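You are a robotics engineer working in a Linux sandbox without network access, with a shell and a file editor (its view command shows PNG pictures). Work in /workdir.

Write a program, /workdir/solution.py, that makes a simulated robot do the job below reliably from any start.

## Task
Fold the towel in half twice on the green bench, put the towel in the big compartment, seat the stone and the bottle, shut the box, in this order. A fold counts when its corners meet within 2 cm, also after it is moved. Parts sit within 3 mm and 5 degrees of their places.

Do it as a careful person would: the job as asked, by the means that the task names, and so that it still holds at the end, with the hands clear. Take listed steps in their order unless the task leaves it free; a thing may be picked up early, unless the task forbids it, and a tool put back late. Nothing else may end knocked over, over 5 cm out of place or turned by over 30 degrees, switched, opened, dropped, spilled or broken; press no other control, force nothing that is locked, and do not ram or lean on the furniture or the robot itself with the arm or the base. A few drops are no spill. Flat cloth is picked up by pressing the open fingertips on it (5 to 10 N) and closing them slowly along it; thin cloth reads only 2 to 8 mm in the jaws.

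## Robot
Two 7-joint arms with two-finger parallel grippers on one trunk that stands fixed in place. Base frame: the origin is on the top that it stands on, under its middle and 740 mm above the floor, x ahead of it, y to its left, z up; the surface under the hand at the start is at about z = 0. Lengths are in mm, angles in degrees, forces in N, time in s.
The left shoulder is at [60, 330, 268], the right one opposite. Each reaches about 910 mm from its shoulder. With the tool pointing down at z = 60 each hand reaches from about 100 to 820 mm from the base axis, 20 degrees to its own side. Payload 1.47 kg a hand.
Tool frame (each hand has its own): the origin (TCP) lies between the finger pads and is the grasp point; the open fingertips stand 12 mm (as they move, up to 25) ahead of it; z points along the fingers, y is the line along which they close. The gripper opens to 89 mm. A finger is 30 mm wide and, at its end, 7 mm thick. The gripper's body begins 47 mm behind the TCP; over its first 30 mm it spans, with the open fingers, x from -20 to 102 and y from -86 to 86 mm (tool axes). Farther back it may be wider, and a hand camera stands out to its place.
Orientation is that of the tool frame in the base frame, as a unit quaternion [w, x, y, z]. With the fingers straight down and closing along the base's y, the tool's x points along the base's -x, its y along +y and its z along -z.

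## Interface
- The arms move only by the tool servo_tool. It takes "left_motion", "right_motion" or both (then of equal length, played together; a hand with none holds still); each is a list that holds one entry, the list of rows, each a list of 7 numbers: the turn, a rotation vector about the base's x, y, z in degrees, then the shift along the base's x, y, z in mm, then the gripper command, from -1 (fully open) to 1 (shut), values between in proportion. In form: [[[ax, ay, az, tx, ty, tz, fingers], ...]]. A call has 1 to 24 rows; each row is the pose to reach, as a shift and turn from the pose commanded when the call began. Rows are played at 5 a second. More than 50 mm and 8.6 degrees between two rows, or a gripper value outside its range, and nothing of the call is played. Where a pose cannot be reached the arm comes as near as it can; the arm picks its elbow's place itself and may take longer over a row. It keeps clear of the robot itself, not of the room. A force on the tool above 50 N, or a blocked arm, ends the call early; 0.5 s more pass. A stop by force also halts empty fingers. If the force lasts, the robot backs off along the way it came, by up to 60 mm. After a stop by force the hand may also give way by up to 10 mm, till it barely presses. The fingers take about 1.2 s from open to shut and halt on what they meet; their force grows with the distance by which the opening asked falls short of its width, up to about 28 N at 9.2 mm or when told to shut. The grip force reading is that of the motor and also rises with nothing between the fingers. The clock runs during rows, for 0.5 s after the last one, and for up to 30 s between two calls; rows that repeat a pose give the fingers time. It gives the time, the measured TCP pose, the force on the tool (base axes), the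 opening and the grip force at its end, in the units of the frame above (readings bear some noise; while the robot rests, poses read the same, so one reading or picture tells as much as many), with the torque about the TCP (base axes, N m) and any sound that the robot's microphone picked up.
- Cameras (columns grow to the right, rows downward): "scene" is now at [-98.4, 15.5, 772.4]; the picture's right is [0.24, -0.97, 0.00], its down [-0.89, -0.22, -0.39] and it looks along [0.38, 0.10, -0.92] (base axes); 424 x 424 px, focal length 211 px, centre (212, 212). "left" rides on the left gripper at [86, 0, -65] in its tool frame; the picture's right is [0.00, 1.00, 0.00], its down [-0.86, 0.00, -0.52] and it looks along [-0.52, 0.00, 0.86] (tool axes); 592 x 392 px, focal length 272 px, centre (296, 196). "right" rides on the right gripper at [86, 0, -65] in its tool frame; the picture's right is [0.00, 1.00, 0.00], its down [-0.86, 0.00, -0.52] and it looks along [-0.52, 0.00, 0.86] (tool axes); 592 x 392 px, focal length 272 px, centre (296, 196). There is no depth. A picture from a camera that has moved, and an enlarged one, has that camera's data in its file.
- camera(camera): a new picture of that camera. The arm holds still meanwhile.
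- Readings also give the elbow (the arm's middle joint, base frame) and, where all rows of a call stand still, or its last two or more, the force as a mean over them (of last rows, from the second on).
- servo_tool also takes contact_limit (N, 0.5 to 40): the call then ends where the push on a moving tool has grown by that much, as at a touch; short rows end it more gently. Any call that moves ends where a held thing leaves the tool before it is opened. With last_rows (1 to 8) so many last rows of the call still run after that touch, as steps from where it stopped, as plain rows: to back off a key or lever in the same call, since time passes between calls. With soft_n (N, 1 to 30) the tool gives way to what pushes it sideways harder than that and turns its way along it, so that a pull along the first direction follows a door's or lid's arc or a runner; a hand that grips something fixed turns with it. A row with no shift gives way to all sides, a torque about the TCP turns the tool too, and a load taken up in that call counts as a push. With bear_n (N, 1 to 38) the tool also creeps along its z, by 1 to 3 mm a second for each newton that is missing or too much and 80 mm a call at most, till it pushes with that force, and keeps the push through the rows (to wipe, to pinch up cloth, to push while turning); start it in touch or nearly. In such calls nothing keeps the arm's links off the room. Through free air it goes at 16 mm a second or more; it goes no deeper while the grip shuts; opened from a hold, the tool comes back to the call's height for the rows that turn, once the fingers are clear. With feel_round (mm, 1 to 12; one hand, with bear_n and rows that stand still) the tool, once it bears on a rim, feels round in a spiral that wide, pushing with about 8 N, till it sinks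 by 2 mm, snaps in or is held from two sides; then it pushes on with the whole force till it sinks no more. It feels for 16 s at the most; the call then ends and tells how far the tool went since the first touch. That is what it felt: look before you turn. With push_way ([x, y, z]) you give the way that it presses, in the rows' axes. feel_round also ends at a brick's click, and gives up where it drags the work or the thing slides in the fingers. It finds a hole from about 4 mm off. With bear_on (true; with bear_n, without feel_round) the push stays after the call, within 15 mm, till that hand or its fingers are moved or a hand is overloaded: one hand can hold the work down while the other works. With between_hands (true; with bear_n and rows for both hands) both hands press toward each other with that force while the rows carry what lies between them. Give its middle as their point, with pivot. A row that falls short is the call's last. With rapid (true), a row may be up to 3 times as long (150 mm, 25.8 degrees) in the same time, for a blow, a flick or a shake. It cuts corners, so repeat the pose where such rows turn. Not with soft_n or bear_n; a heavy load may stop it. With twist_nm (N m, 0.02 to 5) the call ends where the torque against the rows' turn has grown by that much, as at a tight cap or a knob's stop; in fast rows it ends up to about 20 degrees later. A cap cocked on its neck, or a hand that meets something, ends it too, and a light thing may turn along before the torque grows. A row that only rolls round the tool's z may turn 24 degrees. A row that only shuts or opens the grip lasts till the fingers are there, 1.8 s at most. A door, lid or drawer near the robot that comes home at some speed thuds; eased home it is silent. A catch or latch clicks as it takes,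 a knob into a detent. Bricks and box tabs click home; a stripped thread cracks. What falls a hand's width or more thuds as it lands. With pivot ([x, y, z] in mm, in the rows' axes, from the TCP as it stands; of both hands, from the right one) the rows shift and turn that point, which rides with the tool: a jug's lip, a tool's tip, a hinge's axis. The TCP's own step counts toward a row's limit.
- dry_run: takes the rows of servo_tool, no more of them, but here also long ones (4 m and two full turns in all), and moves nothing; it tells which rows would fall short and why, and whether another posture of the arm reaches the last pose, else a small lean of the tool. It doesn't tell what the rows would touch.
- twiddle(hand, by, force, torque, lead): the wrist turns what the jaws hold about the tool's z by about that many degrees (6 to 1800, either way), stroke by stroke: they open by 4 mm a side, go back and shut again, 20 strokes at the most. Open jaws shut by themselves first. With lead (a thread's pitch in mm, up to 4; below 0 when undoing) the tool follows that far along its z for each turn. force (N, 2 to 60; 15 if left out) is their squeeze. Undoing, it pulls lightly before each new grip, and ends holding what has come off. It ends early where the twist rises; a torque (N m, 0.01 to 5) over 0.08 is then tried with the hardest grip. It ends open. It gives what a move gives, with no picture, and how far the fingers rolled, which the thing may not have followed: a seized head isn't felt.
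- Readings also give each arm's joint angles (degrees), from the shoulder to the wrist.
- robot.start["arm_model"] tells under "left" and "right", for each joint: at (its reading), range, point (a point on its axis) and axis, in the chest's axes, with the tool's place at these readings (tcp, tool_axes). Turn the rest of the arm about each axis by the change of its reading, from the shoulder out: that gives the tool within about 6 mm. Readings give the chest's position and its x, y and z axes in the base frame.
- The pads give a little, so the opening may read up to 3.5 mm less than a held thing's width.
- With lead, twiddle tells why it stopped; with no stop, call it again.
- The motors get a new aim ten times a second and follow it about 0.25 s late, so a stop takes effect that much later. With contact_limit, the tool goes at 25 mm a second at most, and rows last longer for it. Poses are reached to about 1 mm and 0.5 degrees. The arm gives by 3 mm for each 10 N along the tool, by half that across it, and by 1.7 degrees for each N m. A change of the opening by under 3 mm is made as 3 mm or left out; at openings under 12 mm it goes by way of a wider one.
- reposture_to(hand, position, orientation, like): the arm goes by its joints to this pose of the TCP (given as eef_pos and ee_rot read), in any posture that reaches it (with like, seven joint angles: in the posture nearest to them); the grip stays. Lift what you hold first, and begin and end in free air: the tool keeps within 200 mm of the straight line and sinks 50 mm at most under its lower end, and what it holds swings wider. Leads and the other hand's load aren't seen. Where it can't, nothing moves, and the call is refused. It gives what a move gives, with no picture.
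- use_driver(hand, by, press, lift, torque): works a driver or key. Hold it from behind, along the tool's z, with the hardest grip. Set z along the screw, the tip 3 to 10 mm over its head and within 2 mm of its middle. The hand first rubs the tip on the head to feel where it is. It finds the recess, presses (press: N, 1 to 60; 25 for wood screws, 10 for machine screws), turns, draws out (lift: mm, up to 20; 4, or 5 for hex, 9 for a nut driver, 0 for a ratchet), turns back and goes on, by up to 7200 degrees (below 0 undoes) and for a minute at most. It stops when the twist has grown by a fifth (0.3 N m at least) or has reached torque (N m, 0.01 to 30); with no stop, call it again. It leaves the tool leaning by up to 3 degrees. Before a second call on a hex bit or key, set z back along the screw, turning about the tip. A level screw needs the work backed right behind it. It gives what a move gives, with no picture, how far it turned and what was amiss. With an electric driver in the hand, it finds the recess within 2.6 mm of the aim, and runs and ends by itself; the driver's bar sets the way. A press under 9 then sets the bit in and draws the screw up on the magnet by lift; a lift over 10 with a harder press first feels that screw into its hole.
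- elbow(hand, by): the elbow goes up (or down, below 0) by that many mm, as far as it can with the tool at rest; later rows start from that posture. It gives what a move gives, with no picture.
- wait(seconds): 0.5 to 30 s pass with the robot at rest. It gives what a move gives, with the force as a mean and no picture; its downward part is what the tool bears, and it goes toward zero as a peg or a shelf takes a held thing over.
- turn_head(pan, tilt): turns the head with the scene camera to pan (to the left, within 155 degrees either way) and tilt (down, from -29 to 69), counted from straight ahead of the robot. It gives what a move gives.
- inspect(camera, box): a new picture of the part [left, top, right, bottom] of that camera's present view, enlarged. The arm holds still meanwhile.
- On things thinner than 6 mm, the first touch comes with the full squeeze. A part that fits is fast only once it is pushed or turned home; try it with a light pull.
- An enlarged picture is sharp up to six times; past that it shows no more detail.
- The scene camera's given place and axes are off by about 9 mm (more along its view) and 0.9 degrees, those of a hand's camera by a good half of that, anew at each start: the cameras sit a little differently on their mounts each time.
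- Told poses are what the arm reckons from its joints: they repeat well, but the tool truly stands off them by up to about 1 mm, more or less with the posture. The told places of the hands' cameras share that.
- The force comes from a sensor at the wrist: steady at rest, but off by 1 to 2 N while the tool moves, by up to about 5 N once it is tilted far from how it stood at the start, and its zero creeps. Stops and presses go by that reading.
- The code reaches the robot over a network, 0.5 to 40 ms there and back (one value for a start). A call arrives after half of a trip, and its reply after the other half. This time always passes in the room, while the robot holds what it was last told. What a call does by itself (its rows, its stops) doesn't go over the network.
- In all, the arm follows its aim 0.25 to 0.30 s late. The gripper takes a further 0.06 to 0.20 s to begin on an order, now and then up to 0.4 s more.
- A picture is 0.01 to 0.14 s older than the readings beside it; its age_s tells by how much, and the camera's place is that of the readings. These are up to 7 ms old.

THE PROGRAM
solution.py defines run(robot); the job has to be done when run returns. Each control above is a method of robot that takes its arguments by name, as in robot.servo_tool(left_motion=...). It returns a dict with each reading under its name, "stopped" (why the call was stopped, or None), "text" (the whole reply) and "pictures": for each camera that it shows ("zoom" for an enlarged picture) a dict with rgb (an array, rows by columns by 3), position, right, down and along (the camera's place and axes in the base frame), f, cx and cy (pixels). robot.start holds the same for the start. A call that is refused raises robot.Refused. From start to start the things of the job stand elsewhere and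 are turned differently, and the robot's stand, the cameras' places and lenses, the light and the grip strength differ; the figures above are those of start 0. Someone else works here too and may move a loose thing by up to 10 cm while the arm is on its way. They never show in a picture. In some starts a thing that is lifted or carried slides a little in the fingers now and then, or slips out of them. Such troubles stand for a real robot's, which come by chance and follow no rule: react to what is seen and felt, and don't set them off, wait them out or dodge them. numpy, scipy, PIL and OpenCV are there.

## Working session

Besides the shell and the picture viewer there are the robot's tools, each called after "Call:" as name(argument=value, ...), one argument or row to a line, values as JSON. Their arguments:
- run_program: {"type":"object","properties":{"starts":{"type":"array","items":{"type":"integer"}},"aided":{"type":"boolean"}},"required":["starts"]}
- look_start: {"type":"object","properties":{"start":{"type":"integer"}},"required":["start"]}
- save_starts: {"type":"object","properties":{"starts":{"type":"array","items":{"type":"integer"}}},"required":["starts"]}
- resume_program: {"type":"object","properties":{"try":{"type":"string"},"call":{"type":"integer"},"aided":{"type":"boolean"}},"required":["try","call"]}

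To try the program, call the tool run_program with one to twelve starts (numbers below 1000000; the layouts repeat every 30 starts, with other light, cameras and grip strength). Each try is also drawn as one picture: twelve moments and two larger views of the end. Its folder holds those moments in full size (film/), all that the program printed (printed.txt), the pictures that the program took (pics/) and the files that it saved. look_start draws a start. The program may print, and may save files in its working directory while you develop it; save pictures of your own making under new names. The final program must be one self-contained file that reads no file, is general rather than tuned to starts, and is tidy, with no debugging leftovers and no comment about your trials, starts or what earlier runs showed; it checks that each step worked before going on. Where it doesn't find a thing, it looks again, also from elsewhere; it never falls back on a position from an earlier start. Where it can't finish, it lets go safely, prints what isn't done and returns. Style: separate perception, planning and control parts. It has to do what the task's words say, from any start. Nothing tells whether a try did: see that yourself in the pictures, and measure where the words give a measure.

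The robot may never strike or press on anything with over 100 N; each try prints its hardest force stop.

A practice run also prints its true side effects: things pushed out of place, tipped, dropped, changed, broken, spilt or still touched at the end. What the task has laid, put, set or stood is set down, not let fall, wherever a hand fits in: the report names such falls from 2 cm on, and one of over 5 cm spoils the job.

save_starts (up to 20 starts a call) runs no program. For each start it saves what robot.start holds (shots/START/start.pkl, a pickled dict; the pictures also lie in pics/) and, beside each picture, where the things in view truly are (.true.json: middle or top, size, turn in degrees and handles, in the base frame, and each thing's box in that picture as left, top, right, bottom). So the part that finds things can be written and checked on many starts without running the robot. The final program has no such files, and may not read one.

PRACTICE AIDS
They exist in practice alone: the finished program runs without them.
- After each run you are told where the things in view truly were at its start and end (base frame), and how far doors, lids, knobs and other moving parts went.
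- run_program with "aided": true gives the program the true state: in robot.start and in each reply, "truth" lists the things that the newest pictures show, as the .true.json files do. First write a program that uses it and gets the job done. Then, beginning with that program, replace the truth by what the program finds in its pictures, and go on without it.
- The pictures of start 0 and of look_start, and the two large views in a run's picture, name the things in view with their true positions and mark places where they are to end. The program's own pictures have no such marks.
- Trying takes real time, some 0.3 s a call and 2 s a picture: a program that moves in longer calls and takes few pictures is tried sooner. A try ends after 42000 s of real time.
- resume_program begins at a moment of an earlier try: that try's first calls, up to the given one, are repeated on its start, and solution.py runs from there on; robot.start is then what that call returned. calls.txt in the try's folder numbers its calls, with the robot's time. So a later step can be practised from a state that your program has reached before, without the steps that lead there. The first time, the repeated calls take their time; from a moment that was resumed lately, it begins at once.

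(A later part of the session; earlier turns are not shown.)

```bash
cd /workdir && ls runs | tail -12; ls runs/138_start5 runs/139_start5 | head -60; cat dev/cloth.py
```

```text
132_start5
132_start6
132_start7
132_start8
132_start9
133_start5
134_start5
135_start5
136_start5
137_start5
138_start5
139_start5
runs/138_start5:
calls.txt
film
film.png
pics
printed.txt
solution.py
strip.png
v004.pkl
v008.pkl
v010.pkl
v012.pkl
v014.pkl
v016.pkl
v018.pkl
v020.pkl
v022.pkl
v024.pkl

runs/139_start5:
calls.txt
film
film.png
log.txt
pics
printed.txt
solution.py
strip.png
v004.pkl
v008.pkl
v010.pkl
v012.pkl
v014.pkl
v019.pkl
v023.pkl
v025.pkl
v027.pkl
v029.pkl
v034.pkl
def KK(): return np.array(_S['truth']['towel']['own_corners'], float)
def tw(tag, frame=None):
    t = _S['truth'].get('towel')
    if t:
        K = KK(); D = np.sort(norm((K[:, None] - K)[..., :2])[np.triu_indices(4, 1)]).round().astype(int).tolist()
        L = K if frame is None else np.c_[Rect(frame[:2], frame[2], (0, 0)).inward(K), K[:, 2]]
        note('TOWEL', tag, 'open', t['lies_open'], 'top', t['top_z'], L.round().astype(int).tolist(), 'dist', D)
        return D
def keep(place, stroke=None, station=None, **more):
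    pickle.dump(dict(bench=vars(place.bench), wall=place.wall, things={n: vars(t.pose) for n, t in place.things.items()}, mounts=place.eyes.mounts, stroke=stroke and (vars(stroke), station), **more), open(f"s{_S['calls']:03d}.pkl", 'wb'))
trace(globals(), 'plan_parking'); trace(Folder, '_choose')
_view0 = Eyes._view
def _view1(s, *a): v = _view0(s, *a); v.call = _S['calls']; return v
Eyes._view = _view1
def closeups(place, folder):
    for tips in folder.stroke.tips(folder.station):
        K = KK(); p = K[norm(K[:, :2] - tips[:2]).argmin()]
        try:
            views = place.scan(at_height(placed(np.r_[p[:2], tips[2]], 35.)[:2], 0.) + drum(70, 0, 20), 250.); note('CLOSEUP', folder.stroke.kind, [v.call for v in views], tips.tolist())
        except Trouble: pass
def run(robot):
    place = _S['place'] = Workplace(Spy(robot)); hist = []
    try:
        place.survey(); note('bench', place.bench, place.wall, brief(list(place.things.values())))
        packer = _S['packer'] = Packer(place); folder = Folder(place, packer); fresh = False
        for k in range(STROKES + 1):
            try:
                holds = folder.find_holds(); stroke, station = folder.stroke, folder.station
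                keep(place, stroke, station, views=[v.call for v in place.towel.views])
                D = tw('seen ' + (stroke.kind if stroke else ''), stroke and (placed(station, stroke.length) if stroke.kind == 'flip' else station))
                if stroke and stroke.kind != 'spread':
                    d = D[1] if stroke.kind == 'halve' else D[5]
                    if fresh: hist.append(d); stroke.kind == 'flip' and closeups(place, folder)
                    if d > (20 if stroke.kind == 'halve' else 26): holds = unfolding_holds(place.towel, stroke.tips(station)) if stroke is HALVE else plucking_holds([place.towel.prism.centre])
                fresh = False
                if k == STROKES or time.time() - _S['t0'] > LIMIT: break
                folder.make(holds); fresh = not folder.shifts_made; hist.append('shift' if folder.shifts_made else folder.stroke.kind + (f'{folder.stroke.span:.0f}' + 'd' * folder.stroke.to_and_fro if folder.stroke.kind == 'spread' else ''))
                if folder.stroke is STOW:
                    station = folder.station; place.look_at(at_height(station[:2], 20.), 300.); hist.append(tw('stowed', station)[5]); keep(place, STOW, station); closeups(place, folder); break
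            except Trouble as e: hist.append(str(e)[:30])
        for name in ('stone', 'bottle', 'lid') if folder.stroke is STOW else ():
            place.towel = None
            for k in range(12):
                try: packer.seat(name); hist.append(name); break
                except Trouble as e: hist.append(str(e)[:20])
        print('DONE', *hist, round((time.time() - _S['t0']) / 60), 'min')
    except Exception: note(traceback.format_exc()); print(traceback.format_exc()[-300:], hist)
STROKES, LIMIT = 10, 3000
```

View /workdir/runs/138_start5/strip.png

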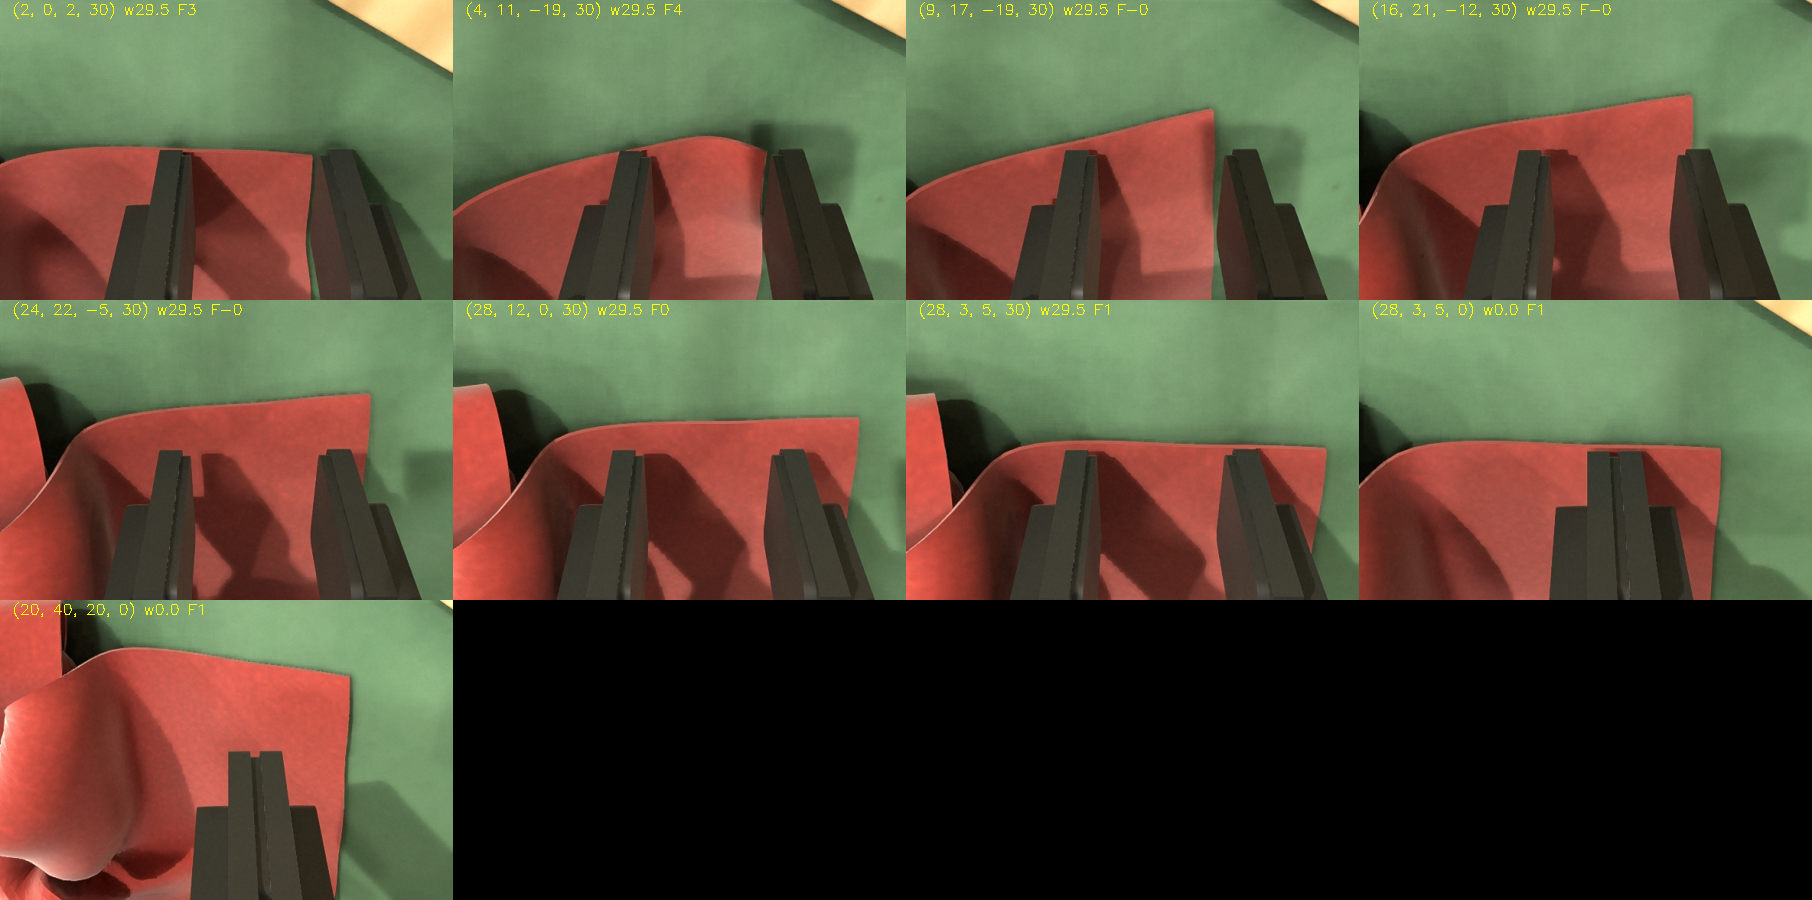

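View /workdir/runs/137_start5/strip.png

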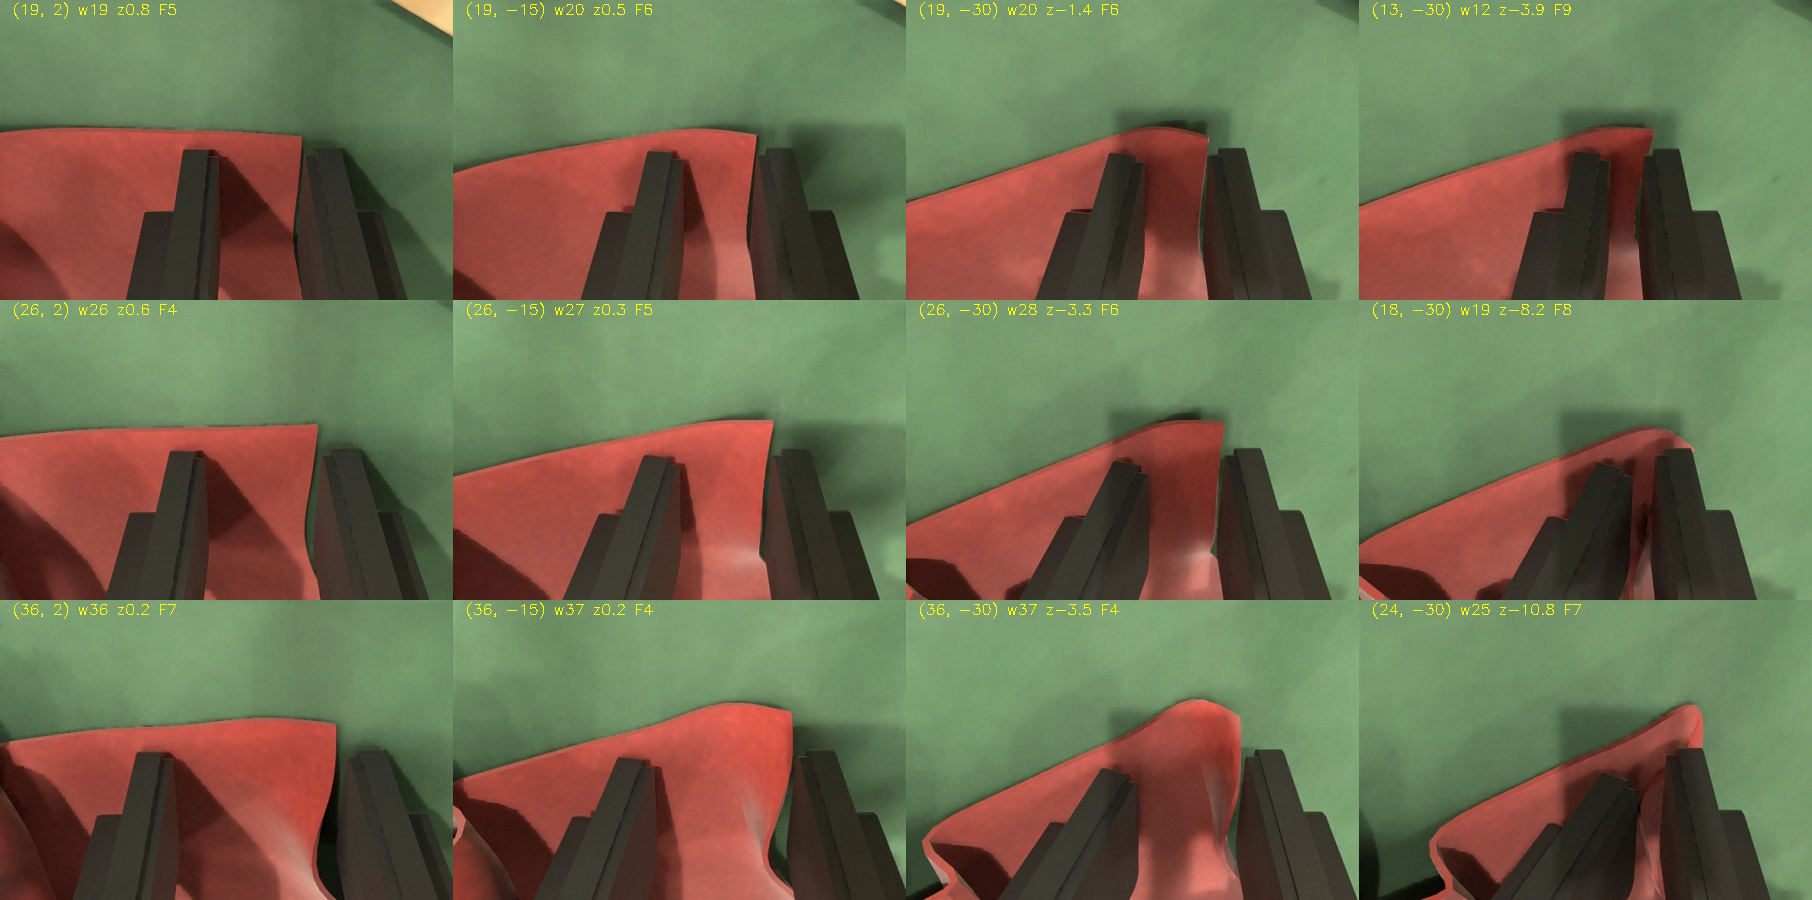

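```bash
cd /workdir && cat > dev/e48.py <<'E'
def run(robot):
    try:
        place, _ = restore(robot, '113_start5/s052.pkl'); arms = place.arms; f = Folder(place, Packer(place))
        side = -1; edge = np.array([201.3, -60, 37.8]); f.stance = (Jaw('left', side),); f.state = pin(placed(edge, 30), 45, 0, 70)
        v = pop_variant()
        page(place, f, placed(edge, 0, v['off']), v['d'], v['parts'])
        print(arms.pose('left').inward(KK()[3]), arms.width('left'))
    except Exception: print(traceback.format_exc()[-400:])
E
python3 dev/build.py dev/tail.py dev/res.py dev/e42.py dev/e44.py dev/e45.py dev/e46.py dev/e48.py
cat > dev/queue.json <<'E'
[{"off":2,"d":28,"parts":[[[2,0,2,26]],[[4.5,11,-18,26]],[[7,11,-5,26]],[[9,10.5,15,26]],[[12,10,35,26]],[[24,6,35,26]],[[24,6,35,0],[24,6,35,0],[24,6,35,0]],[[20,40,35,0]]]}]
E
```

```text
(no output)
```

Call:
resume_program(
  try="137_start5",
  call=59,
  aided=true,
)

```text
start 5: the program ran to its end; ended at 118 s after 22 calls; force stops 0; side effects: none; picture: runs/140_start5/film.png
truly, at the start (base frame, mm): towel middle [252.0, 42.0, 18.0], its own corners [[270.0, 50.0, 1.0], [282.0, 113.0, 26.0], [289.0, 98.0, 42.0], [212.0, -70.0, 1.0]], 26% lying open; green bench top [150.0, 38.0, 0.0], turned 96.0 degrees; big compartment top [295.0, 355.0, 6.0], turned -2.0 degrees; cleaning kit box middle [296.0, 386.0, 31.0], turned -2.0 degrees; oilstone middle [411.0, -6.0, 13.0], turned 30.0 degrees; dropper bottle middle [412.0, -352.0, 23.0], turned 126.0 degrees; kit box lid middle [335.0, -181.0, 20.0], turned 96.0 degrees
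truly, at the end (base frame, mm): towel middle [252.0, 42.0, 18.0], its own corners [[270.0, 50.0, 1.0], [281.0, 113.0, 26.0], [289.0, 97.0, 42.0], [213.0, -69.0, 1.0]], 26% lying open; green bench top [150.0, 38.0, 0.0], turned 96.0 degrees; big compartment top [295.0, 355.0, 6.0], turned -2.0 degrees; cleaning kit box middle [296.0, 386.0, 31.0], turned -2.0 degrees; oilstone middle [411.0, -6.0, 13.0], turned 30.0 degrees; dropper bottle middle [412.0, -352.0, 23.0], turned 126.0 degrees; kit box lid middle [272.0, -200.0, 20.0], turned 97.0 degrees
[17.2 35.3 46.9] 0.0
```

View /workdir/runs/140_start5/strip.png

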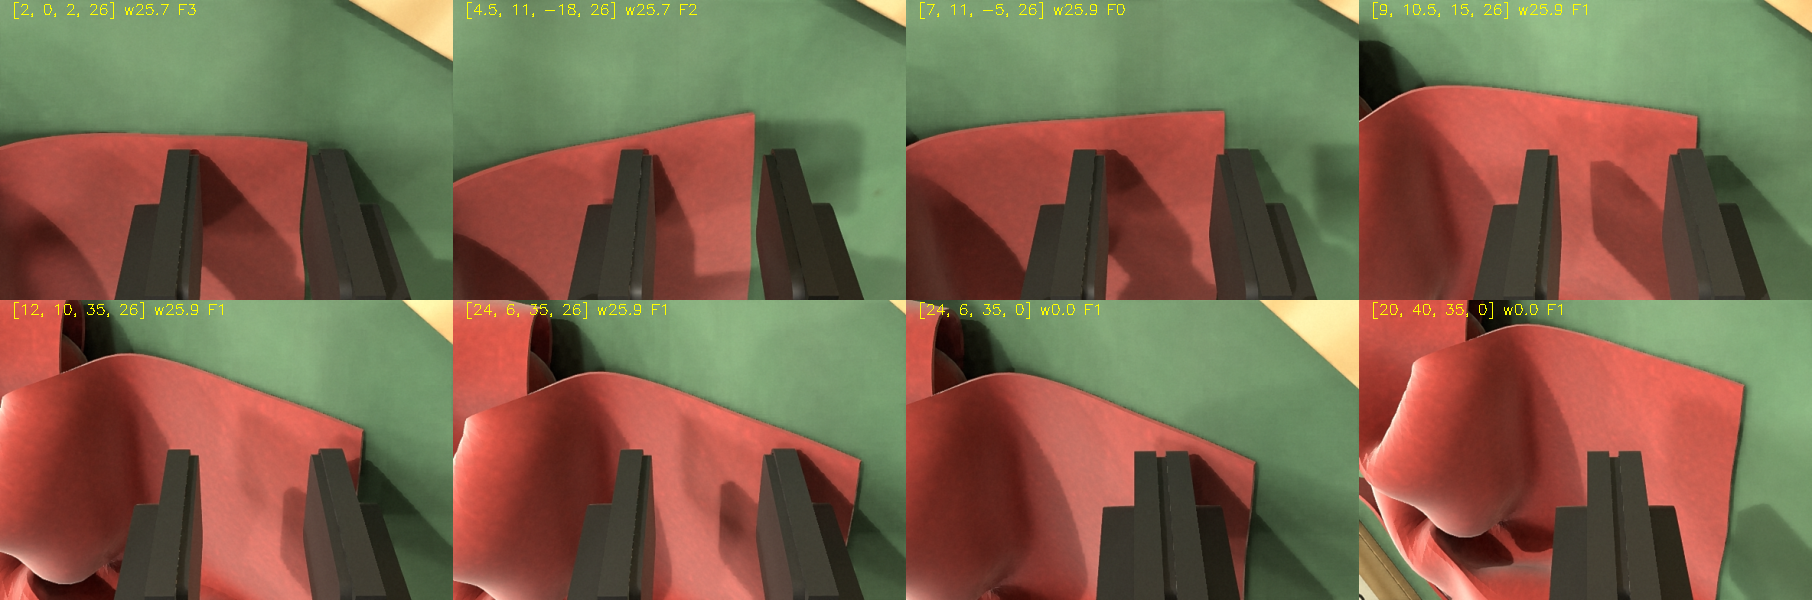

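```bash
cd /workdir && cat > dev/e48.py <<'E'
def rear(edge, a, h, t, w):
    r = np.radians(t); return np.r_[placed(edge, a + w / 2 * np.cos(r)), h + w / 2 * np.sin(r), t][None]
BOX = [196, 170, 396, 303]
def where(place, f, edge):
    arms = place.arms; hand = f.hands[0]; w = arms.width(hand); P = arms.pose(hand)
    tips = [P.outward([0, s * w / 2, tip_length(max(w, 3.))]) for s in (1, -1)]
    return min(np.r_[(p[:2] - edge[:2]) @ direction(edge[2]), p[2]].round(1).tolist() for p in tips)
def page(place, f, edge, d, keys, parts, bear=6., t0=1.3):
    arms = place.arms; hand = f.hands[0]; w0 = d + 7.
    f._glide([pin(placed(edge, d), w0, t0, 40)], 20.); f._play([f.state] * 2, [w0] * 2); f._glide([pin(placed(edge, d), w0, t0, 9)], 10., settle=1)
    edge = placed(edge, f._see(hand).edge_ahead(edge, 12.)); front = placed(edge, d)
    f._glide([pin(front, w0, t0, -3)], 4., contact_limit=4.); f._play([pin(front, w0, t0, 0)] * 4, bear_n=bear)
    last = (w0, t0); z0 = where(place, f, edge)[1]
    def shot(key): snap(place, hand, BOX, f'{key} w{arms.width(hand):.1f} {where(place, f, edge)} F{arms.force(hand)[2]:.0f}'.replace(', ', ','))
    for key in keys:
        z = (arms.pose(hand).point - f.stance[0].pose(pin(front, *last)[0], max(last[0], 3)).point)[2]
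        n = int(max(abs(key[0] - last[0]) / 3.2, abs(key[1] - last[1]) / 3., 1)); rows = [*np.linspace(last, key, n + 1)[1:], key, key]; last = key
        f._play([pin(front, w, t, z) for w, t in rows], [w for w, t in rows], bear_n=bear); shot(key)
    last = np.r_[np.subtract(where(place, f, edge), (0, z0)), last[1], last[0]]
    for part in parts:
        rows = []
        for key in part:
            n = int(max(np.abs((key - last) / [3., 2.5, 4., 3.2]).max(), 1)); rows += [*np.linspace(last, key, n + 1)[1:]]; last = np.array(key)
        rows += [last]; f._play([rear(edge, a, h + z0, t, w) for a, h, t, w in rows], [r[3] for r in rows]); shot(key)
    return edge
def run(robot):
    try:
        place, _ = restore(robot, '113_start5/s052.pkl'); arms = place.arms; f = Folder(place, Packer(place))
        side = -1; edge = np.array([201.3, -60, 37.8]); f.stance = (Jaw('left', side),); f.state = pin(placed(edge, 30), 45, 0, 70)
        v = pop_variant()
        page(place, f, placed(edge, 0, v['off']), v['d'], v['keys'], v['parts'], v.get('bear', 6.))
        print(arms.pose('left').inward(KK()[3]), arms.width('left'))
    except Exception: print(traceback.format_exc()[-400:])
E
python3 dev/build.py dev/tail.py dev/res.py dev/e42.py dev/e44.py dev/e45.py dev/e48.py
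cat > dev/queue.json <<'E'
[{"off":2,"d":24,"keys":[[21,2.5],[21,-20]],"parts":[[[9,9,-5,21]],[[12,9,15,21]],[[16,9,35,21]],[[28,6,35,21]],[[28,6,35,0],[28,6,35,0],[28,6,35,0]],[[20,40,35,0]]]}]
E
```

```text
(no output)
```

Call:
resume_program(
  try="137_start5",
  call=59,
  aided=true,
)

```text
start 5: the program ran to its end; ended at 118 s after 22 calls; force stops 0; side effects: none; picture: runs/141_start5/film.png
truly, at the start (base frame, mm): towel middle [252.0, 42.0, 18.0], its own corners [[270.0, 50.0, 1.0], [282.0, 113.0, 26.0], [289.0, 98.0, 42.0], [212.0, -70.0, 1.0]], 26% lying open; green bench top [150.0, 38.0, 0.0], turned 96.0 degrees; big compartment top [295.0, 355.0, 6.0], turned -2.0 degrees; cleaning kit box middle [296.0, 386.0, 31.0], turned -2.0 degrees; oilstone middle [411.0, -6.0, 13.0], turned 30.0 degrees; dropper bottle middle [412.0, -352.0, 23.0], turned 126.0 degrees; kit box lid middle [335.0, -181.0, 20.0], turned 96.0 degrees
truly, at the end (base frame, mm): towel middle [252.0, 43.0, 18.0], its own corners [[270.0, 50.0, 1.0], [281.0, 114.0, 26.0], [288.0, 95.0, 42.0], [221.0, -64.0, 1.0]], 26% lying open; green bench top [150.0, 38.0, 0.0], turned 96.0 degrees; big compartment top [295.0, 355.0, 6.0], turned -2.0 degrees; cleaning kit box middle [296.0, 386.0, 31.0], turned -2.0 degrees; oilstone middle [411.0, -6.0, 13.0], turned 30.0 degrees; dropper bottle middle [412.0, -352.0, 23.0], turned 126.0 degrees; kit box lid middle [272.0, -200.0, 20.0], turned 97.0 degrees
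[18.9 26.9 51.2] 0.0
```

View /workdir/runs/141_start5/strip.png

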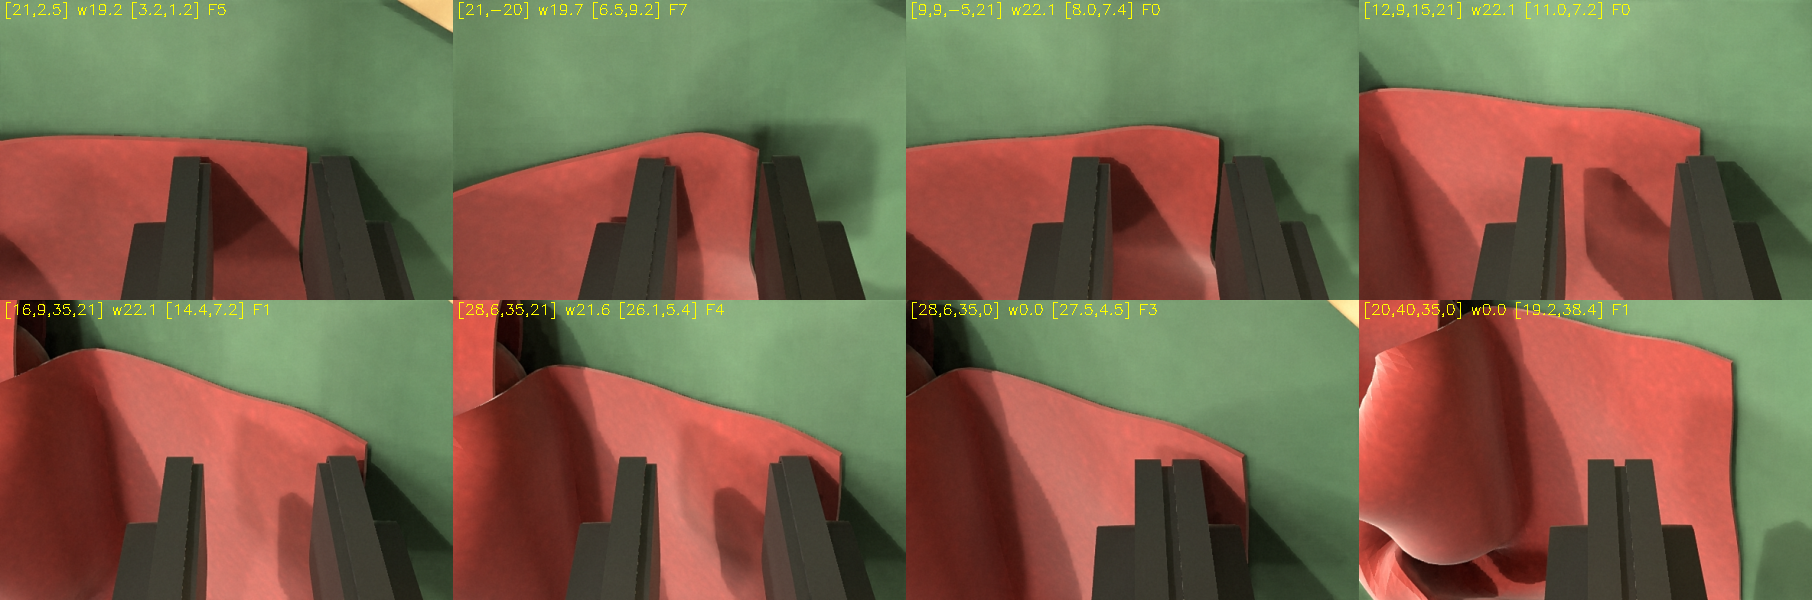

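```bash
cd /workdir && cat > dev/queue.json <<'E'
[{"off":2,"d":30,"bear":5,"keys":[[27,2.5],[27,-21],[23,-23],[19,-25],[15,-25]],"parts":[[[26,4,0,15]],[[26,4,0,0],[26,4,0,0],[26,4,0,0]],[[20,40,10,0]]]},
{"off":2,"d":28,"bear":5,"keys":[[25,2.5],[25,-28]],"parts":[[[20,12,10,25],[28,6,25,25]],[[28,6,25,0],[28,6,25,0],[28,6,25,0],[20,40,25,0]]]}]
E
cat > dev/cs.py <<'E'
import sys, cv2, numpy as np, glob
ims=[cv2.imread(glob.glob(f'/workdir/runs/{a}_start*/strip.png')[0] if '_' not in a else f'/workdir/runs/{a}/strip.png') for a in sys.argv[1:]]
w=max(i.shape[1] for i in ims); im=np.vstack([np.pad(i,((0,4),(0,w-i.shape[1]),(0,0))) for i in ims])
s=min(1,1500/w); cv2.imwrite('/workdir/dev/m.png',cv2.resize(im,None,fx=s,fy=s,interpolation=cv2.INTER_AREA))
E
```

```text
(no output)
```

Call:
resume_program(
  try="137_start5",
  call=59,
  aided=true,
)

```text
start 5: the program ran to its end; ended at 116 s after 22 calls; force stops 0; side effects: none; picture: runs/142_start5/film.png
truly, at the start (base frame, mm): towel middle [252.0, 42.0, 18.0], its own corners [[270.0, 50.0, 1.0], [282.0, 113.0, 26.0], [289.0, 98.0, 42.0], [212.0, -70.0, 1.0]], 26% lying open; green bench top [150.0, 38.0, 0.0], turned 96.0 degrees; big compartment top [295.0, 355.0, 6.0], turned -2.0 degrees; cleaning kit box middle [296.0, 386.0, 31.0], turned -2.0 degrees; oilstone middle [411.0, -6.0, 13.0], turned 30.0 degrees; dropper bottle middle [412.0, -352.0, 23.0], turned 126.0 degrees; kit box lid middle [335.0, -181.0, 20.0], turned 96.0 degrees
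truly, at the end (base frame, mm): towel middle [251.0, 41.0, 18.0], its own corners [[270.0, 50.0, 1.0], [281.0, 114.0, 27.0], [286.0, 83.0, 40.0], [218.0, -59.0, 3.0]], 26% lying open; green bench top [150.0, 38.0, 0.0], turned 96.0 degrees; big compartment top [295.0, 355.0, 6.0], turned -2.0 degrees; cleaning kit box middle [296.0, 386.0, 31.0], turned -2.0 degrees; oilstone middle [411.0, -6.0, 13.0], turned 30.0 degrees; dropper bottle middle [412.0, -352.0, 23.0], turned 126.0 degrees; kit box lid middle [272.0, -200.0, 20.0], turned 97.0 degrees
[12.4 12.7 58.5] 0.0
```

Call:
resume_program(
  try="137_start5",
  call=59,
  aided=true,
)

```text
start 5: the program ran to its end; ended at 115 s after 15 calls; force stops 0; side effects: shop towel is still touched; picture: runs/143_start5/film.png
truly, at the start (base frame, mm): towel middle [252.0, 42.0, 18.0], its own corners [[270.0, 50.0, 1.0], [282.0, 113.0, 26.0], [289.0, 98.0, 42.0], [212.0, -70.0, 1.0]], 26% lying open; green bench top [150.0, 38.0, 0.0], turned 96.0 degrees; big compartment top [295.0, 355.0, 6.0], turned -2.0 degrees; cleaning kit box middle [296.0, 386.0, 31.0], turned -2.0 degrees; oilstone middle [411.0, -6.0, 13.0], turned 30.0 degrees; dropper bottle middle [412.0, -352.0, 23.0], turned 126.0 degrees; kit box lid middle [335.0, -181.0, 20.0], turned 96.0 degrees
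truly, at the end (base frame, mm): towel middle [251.0, 40.0, 18.0], its own corners [[270.0, 50.0, 1.0], [281.0, 113.0, 27.0], [285.0, 83.0, 43.0], [220.0, -50.0, 34.0]], 26% lying open; green bench top [150.0, 38.0, 0.0], turned 96.0 degrees; big compartment top [295.0, 355.0, 6.0], turned -2.0 degrees; cleaning kit box middle [296.0, 386.0, 31.0], turned -2.0 degrees; oilstone middle [411.0, -6.0, 13.0], turned 30.0 degrees; dropper bottle middle [412.0, -352.0, 23.0], turned 126.0 degrees; kit box lid middle [272.0, -200.0, 20.0], turned 97.0 degrees
[ 5.8  0.9 30.3] 1.9
```

```bash
cd /workdir && python3 dev/cs.py 142 143
```

```text
(no output)
```

View /workdir/dev/m.png

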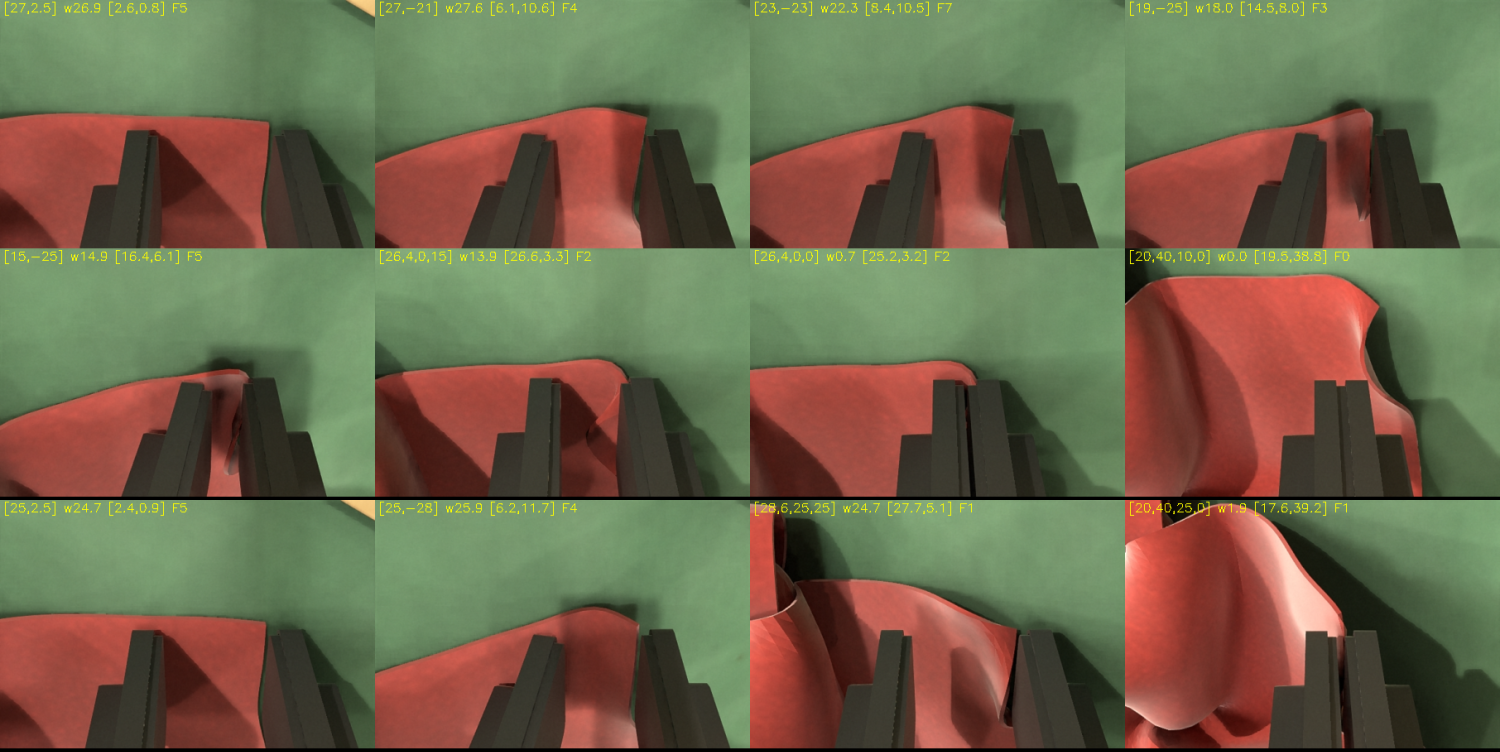

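```bash
cd /workdir && python3 - <<'E'
import json
def sh(a,h,t): return [[a,h,t,0]]*3+[[a,25,t,0]]
q=[dict(off=-5,d=28,bear=5,keys=[[25,2.5],[25,-25]],parts=[[[18,11,10,25],[26,6,25,25]],sh(26,6,25)]),
dict(off=-5,d=30,bear=5,keys=[[27,2.5],[27,-22],[20,-25]],parts=[[[18,6,5,20],[22,5,25,20]]+sh(22,5,25)]),
dict(off=-5,d=30,bear=5,keys=[[27,2.5],[27,-22]],parts=[[[13,12,-20,21],[18,8,0,21],[24,5,20,21]],sh(24,5,20)])]
json.dump(q,open('dev/queue.json','w'))
E
```

```text
(no output)
```

Call:
resume_program(
  try="137_start5",
  call=59,
  aided=true,
)

```text
start 5: the program ran to its end; ended at 112 s after 14 calls; force stops 0; side effects: shop towel is still touched; picture: runs/144_start5/film.png
truly, at the start (base frame, mm): towel middle [252.0, 42.0, 18.0], its own corners [[270.0, 50.0, 1.0], [282.0, 113.0, 26.0], [289.0, 98.0, 42.0], [212.0, -70.0, 1.0]], 26% lying open; green bench top [150.0, 38.0, 0.0], turned 96.0 degrees; big compartment top [295.0, 355.0, 6.0], turned -2.0 degrees; cleaning kit box middle [296.0, 386.0, 31.0], turned -2.0 degrees; oilstone middle [411.0, -6.0, 13.0], turned 30.0 degrees; dropper bottle middle [412.0, -352.0, 23.0], turned 126.0 degrees; kit box lid middle [335.0, -181.0, 20.0], turned 96.0 degrees
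truly, at the end (base frame, mm): towel middle [252.0, 41.0, 18.0], its own corners [[270.0, 50.0, 1.0], [281.0, 114.0, 27.0], [287.0, 85.0, 40.0], [216.0, -43.0, 6.0]], 26% lying open; green bench top [150.0, 38.0, 0.0], turned 96.0 degrees; big compartment top [295.0, 355.0, 6.0], turned -2.0 degrees; cleaning kit box middle [296.0, 386.0, 31.0], turned -2.0 degrees; oilstone middle [411.0, -6.0, 13.0], turned 30.0 degrees; dropper bottle middle [412.0, -352.0, 23.0], turned 126.0 degrees; kit box lid middle [272.0, -200.0, 20.0], turned 97.0 degrees
[-8.  10.9 38.2] 1.9
```

Call:
resume_program(
  try="137_start5",
  call=59,
  aided=true,
)

```text
start 5: the program ran to its end; ended at 114 s after 15 calls; force stops 0; side effects: none; picture: runs/145_start5/film.png
truly, at the start (base frame, mm): towel middle [252.0, 42.0, 18.0], its own corners [[270.0, 50.0, 1.0], [282.0, 113.0, 26.0], [289.0, 98.0, 42.0], [212.0, -70.0, 1.0]], 26% lying open; green bench top [150.0, 38.0, 0.0], turned 96.0 degrees; big compartment top [295.0, 355.0, 6.0], turned -2.0 degrees; cleaning kit box middle [296.0, 386.0, 31.0], turned -2.0 degrees; oilstone middle [411.0, -6.0, 13.0], turned 30.0 degrees; dropper bottle middle [412.0, -352.0, 23.0], turned 126.0 degrees; kit box lid middle [335.0, -181.0, 20.0], turned 96.0 degrees
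truly, at the end (base frame, mm): towel middle [251.0, 42.0, 18.0], its own corners [[270.0, 50.0, 1.0], [281.0, 114.0, 27.0], [286.0, 84.0, 41.0], [220.0, -60.0, 2.0]], 26% lying open; green bench top [150.0, 38.0, 0.0], turned 96.0 degrees; big compartment top [295.0, 355.0, 6.0], turned -2.0 degrees; cleaning kit box middle [296.0, 386.0, 31.0], turned -2.0 degrees; oilstone middle [411.0, -6.0, 13.0], turned 30.0 degrees; dropper bottle middle [412.0, -352.0, 23.0], turned 126.0 degrees; kit box lid middle [272.0, -200.0, 20.0], turned 97.0 degrees
[ 7.3 16.6 42. ] 0.0
```

Call:
resume_program(
  try="137_start5",
  call=59,
  aided=true,
)

```text
start 5: the program ran to its end; ended at 112 s after 14 calls; force stops 0; side effects: shop towel is still touched; picture: runs/146_start5/film.png
truly, at the start (base frame, mm): towel middle [252.0, 42.0, 18.0], its own corners [[270.0, 50.0, 1.0], [282.0, 113.0, 26.0], [289.0, 98.0, 42.0], [212.0, -70.0, 1.0]], 26% lying open; green bench top [150.0, 38.0, 0.0], turned 96.0 degrees; big compartment top [295.0, 355.0, 6.0], turned -2.0 degrees; cleaning kit box middle [296.0, 386.0, 31.0], turned -2.0 degrees; oilstone middle [411.0, -6.0, 13.0], turned 30.0 degrees; dropper bottle middle [412.0, -352.0, 23.0], turned 126.0 degrees; kit box lid middle [335.0, -181.0, 20.0], turned 96.0 degrees
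truly, at the end (base frame, mm): towel middle [251.0, 40.0, 18.0], its own corners [[270.0, 50.0, 1.0], [281.0, 113.0, 27.0], [286.0, 83.0, 41.0], [225.0, -51.0, 21.0]], 26% lying open; green bench top [150.0, 38.0, 0.0], turned 96.0 degrees; big compartment top [295.0, 355.0, 6.0], turned -2.0 degrees; cleaning kit box middle [296.0, 386.0, 31.0], turned -2.0 degrees; oilstone middle [411.0, -6.0, 13.0], turned 30.0 degrees; dropper bottle middle [412.0, -352.0, 23.0], turned 126.0 degrees; kit box lid middle [272.0, -200.0, 20.0], turned 97.0 degrees
[ 3.8  0.7 27.6] 1.9
```

```bash
cd /workdir && python3 dev/cs.py 144 145 146
```

```text
(no output)
```

View /workdir/dev/m.png

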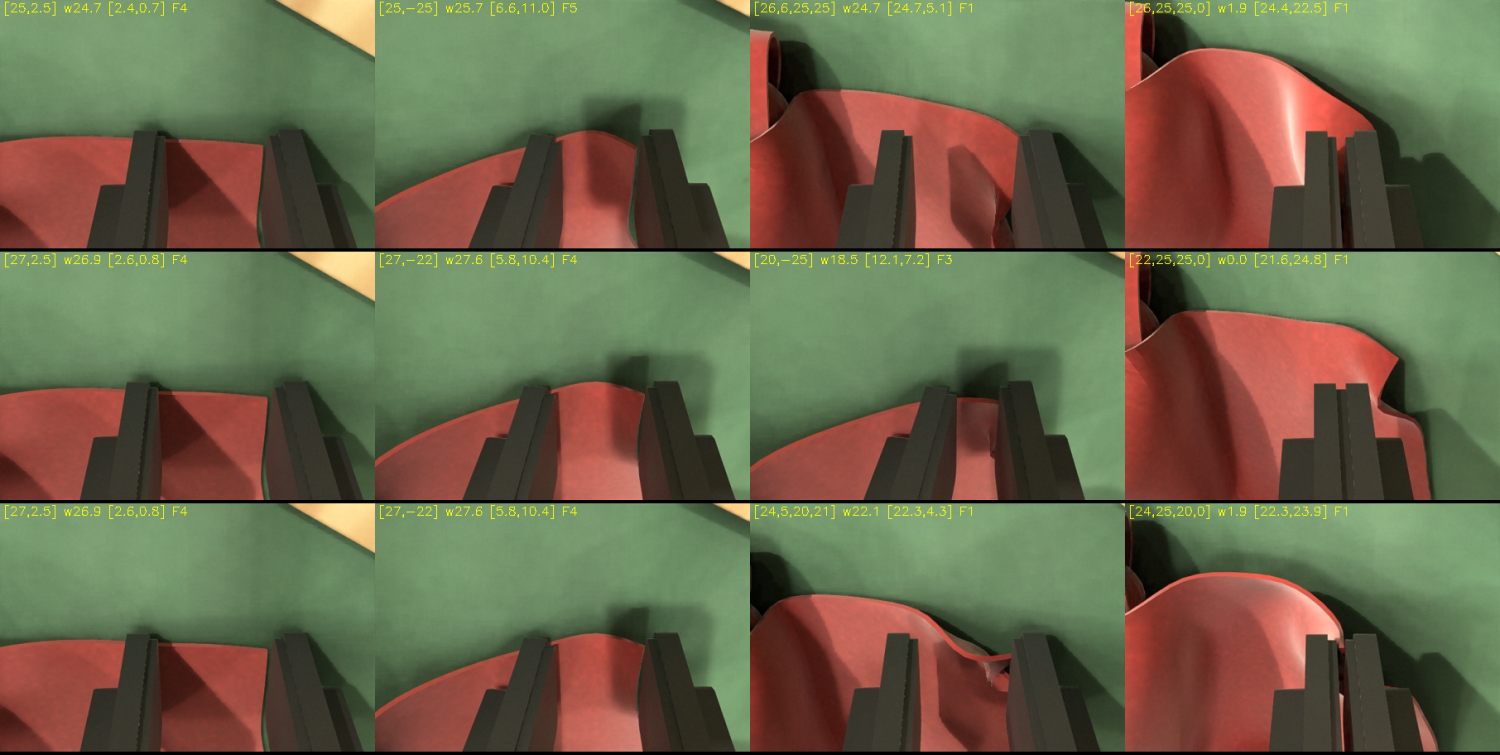

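```bash
cd /workdir && cat > dev/zz.py <<'E'
import sys, cv2, numpy as np, glob, pickle
ims=[]
for a in sys.argv[1:]:
    r,ks=a.split(':'); fs=[f for f in sorted(glob.glob(f'/workdir/runs/{r}*/v*.pkl'))]
    P=[pickle.load(open(f,'rb'))['pic'] for f in fs]; P=[p for p in P if p['f']>400]
    for k in ks.split(','):
        im=np.asarray(P[int(k)]['rgb']).astype(np.float32); h,w=im.shape[:2]; im=im[int(h*.3):,int(w*.22):int(w*.8)]
        im=(255*(im/255)**0.6).astype(np.uint8); ims.append(cv2.resize(im,(500,400),interpolation=cv2.INTER_CUBIC))
ims+=[ims[0]*0]*(-len(ims)%3)
cv2.imwrite('/workdir/dev/m.png',np.vstack([np.hstack(ims[i:i+3]) for i in range(0,len(ims),3)])[...,::-1])
E
python3 dev/zz.py 142:1,2,3,4,5 145:2
```

```text
(no output)
```

View /workdir/dev/m.png

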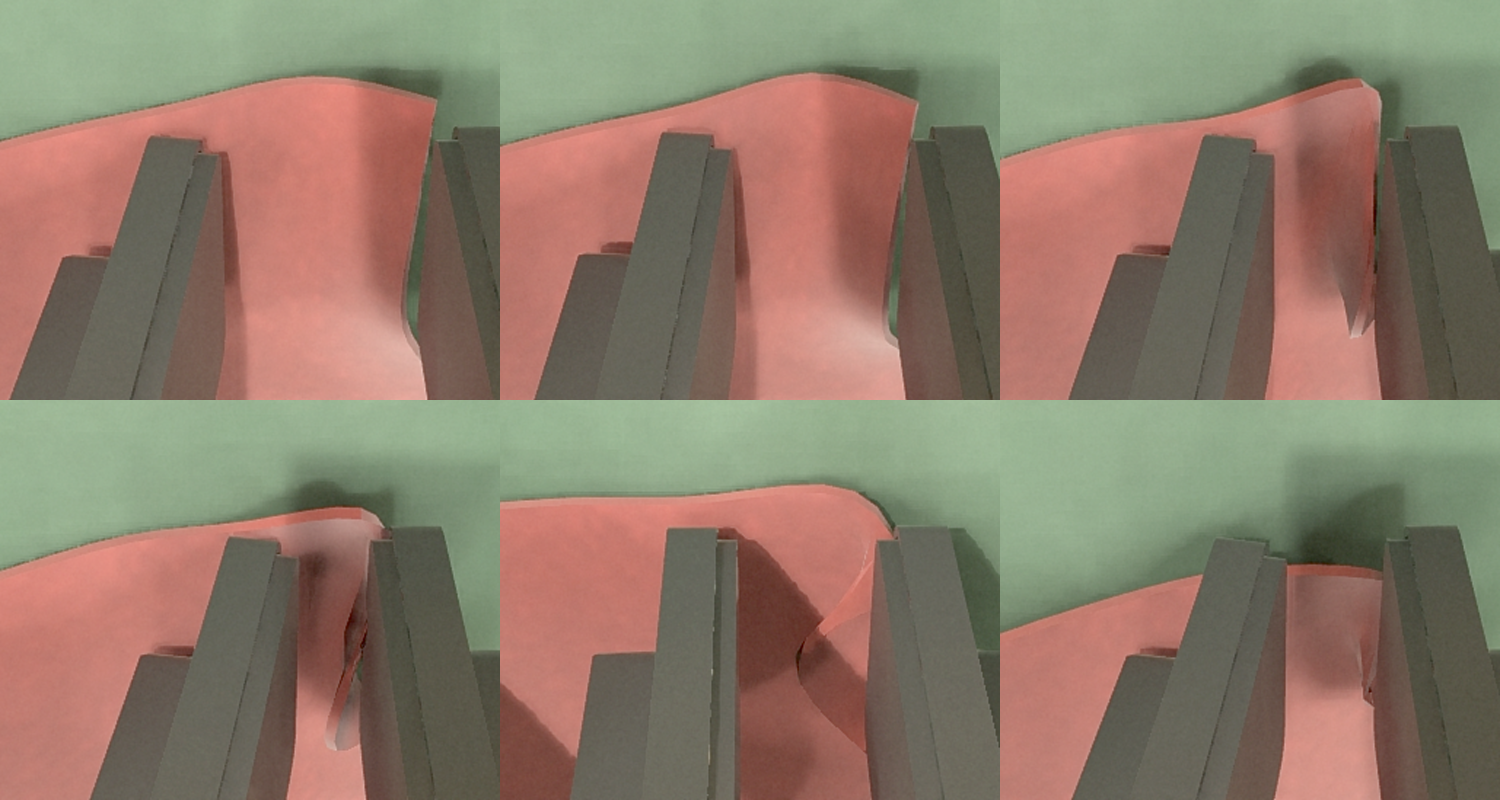

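```bash
cd /workdir && python3 - <<'E'
import json
def sh(a,h,t): return [[a,h,t,0]]*3
def up(t): return [[[40,70,t,0]]]
q=[dict(off=-6,d=30,bear=5,keys=[[27,2.5],[27,-22],[20,-22]],parts=[[[13,4,5,20]],sh(13,4,5)]+up(5)),
dict(off=-6,d=28,bear=5,keys=[[25,2.5],[25,-22],[19,-12]],parts=[[[12,3,15,19]],sh(12,3,15)]+up(15)),
dict(off=-6,d=28,bear=5,keys=[[25,2.5],[25,-24]],parts=[[[11,10,-21,18]],[[13,3,0,18]],sh(13,3,0)]+up(0))]
json.dump(q,open('dev/queue.json','w'))
E
sed -i 's/^def snap(place, hand, box=None, tag=.*$/NCOL = 6\ndef snap(place, hand, box=None, tag=""):/; s/(-len(FILM) % 4 \* (len(FILM) > 4))/(-len(FILM) % NCOL * (len(FILM) > NCOL))/; s/ims\[i:i + 4\]) for i in range(0, len(ims), 4)/ims[i:i + NCOL]) for i in range(0, len(ims), NCOL)/' dev/res.py
sed -i 's/^BOX = .*/BOX = [226, 160, 366, 300]/' dev/e48.py; sed -i 's/1500/1800/' dev/cs.py
python3 dev/build.py dev/tail.py dev/res.py dev/e42.py dev/e44.py dev/e45.py dev/e48.py
```

```text
(no output)
```

Call:
resume_program(
  try="137_start5",
  call=59,
  aided=true,
)

```text
start 5: the program ran to its end; ended at 117 s after 19 calls; force stops 0; side effects: none; picture: runs/147_start5/film.png
truly, at the start (base frame, mm): towel middle [252.0, 42.0, 18.0], its own corners [[270.0, 50.0, 1.0], [282.0, 113.0, 26.0], [289.0, 98.0, 42.0], [212.0, -70.0, 1.0]], 26% lying open; green bench top [150.0, 38.0, 0.0], turned 96.0 degrees; big compartment top [295.0, 355.0, 6.0], turned -2.0 degrees; cleaning kit box middle [296.0, 386.0, 31.0], turned -2.0 degrees; oilstone middle [411.0, -6.0, 13.0], turned 30.0 degrees; dropper bottle middle [412.0, -352.0, 23.0], turned 126.0 degrees; kit box lid middle [335.0, -181.0, 20.0], turned 96.0 degrees
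truly, at the end (base frame, mm): towel middle [251.0, 42.0, 18.0], its own corners [[270.0, 50.0, 1.0], [281.0, 114.0, 26.0], [288.0, 88.0, 40.0], [213.0, -71.0, 1.0]], 27% lying open; green bench top [150.0, 38.0, 0.0], turned 96.0 degrees; big compartment top [295.0, 355.0, 6.0], turned -2.0 degrees; cleaning kit box middle [296.0, 386.0, 31.0], turned -2.0 degrees; oilstone middle [411.0, -6.0, 13.0], turned 30.0 degrees; dropper bottle middle [412.0, -352.0, 23.0], turned 126.0 degrees; kit box lid middle [272.0, -200.0, 20.0], turned 97.0 degrees
[10.7 43.8 89.8] 0.0
```

Call:
resume_program(
  try="137_start5",
  call=59,
  aided=true,
)

```text
start 5: the program ran to its end; ended at 118 s after 19 calls; force stops 0; side effects: none; picture: runs/148_start5/film.png
truly, at the start (base frame, mm): towel middle [252.0, 42.0, 18.0], its own corners [[270.0, 50.0, 1.0], [282.0, 113.0, 26.0], [289.0, 98.0, 42.0], [212.0, -70.0, 1.0]], 26% lying open; green bench top [150.0, 38.0, 0.0], turned 96.0 degrees; big compartment top [295.0, 355.0, 6.0], turned -2.0 degrees; cleaning kit box middle [296.0, 386.0, 31.0], turned -2.0 degrees; oilstone middle [411.0, -6.0, 13.0], turned 30.0 degrees; dropper bottle middle [412.0, -352.0, 23.0], turned 126.0 degrees; kit box lid middle [335.0, -181.0, 20.0], turned 96.0 degrees
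truly, at the end (base frame, mm): towel middle [251.0, 42.0, 18.0], its own corners [[270.0, 50.0, 1.0], [281.0, 113.0, 26.0], [289.0, 89.0, 39.0], [219.0, -68.0, 1.0]], 26% lying open; green bench top [150.0, 38.0, 0.0], turned 96.0 degrees; big compartment top [295.0, 355.0, 6.0], turned -2.0 degrees; cleaning kit box middle [296.0, 386.0, 31.0], turned -2.0 degrees; oilstone middle [411.0, -6.0, 13.0], turned 30.0 degrees; dropper bottle middle [412.0, -352.0, 23.0], turned 126.0 degrees; kit box lid middle [272.0, -200.0, 20.0], turned 97.0 degrees
[12.7 48.1 81. ] 0.0
```

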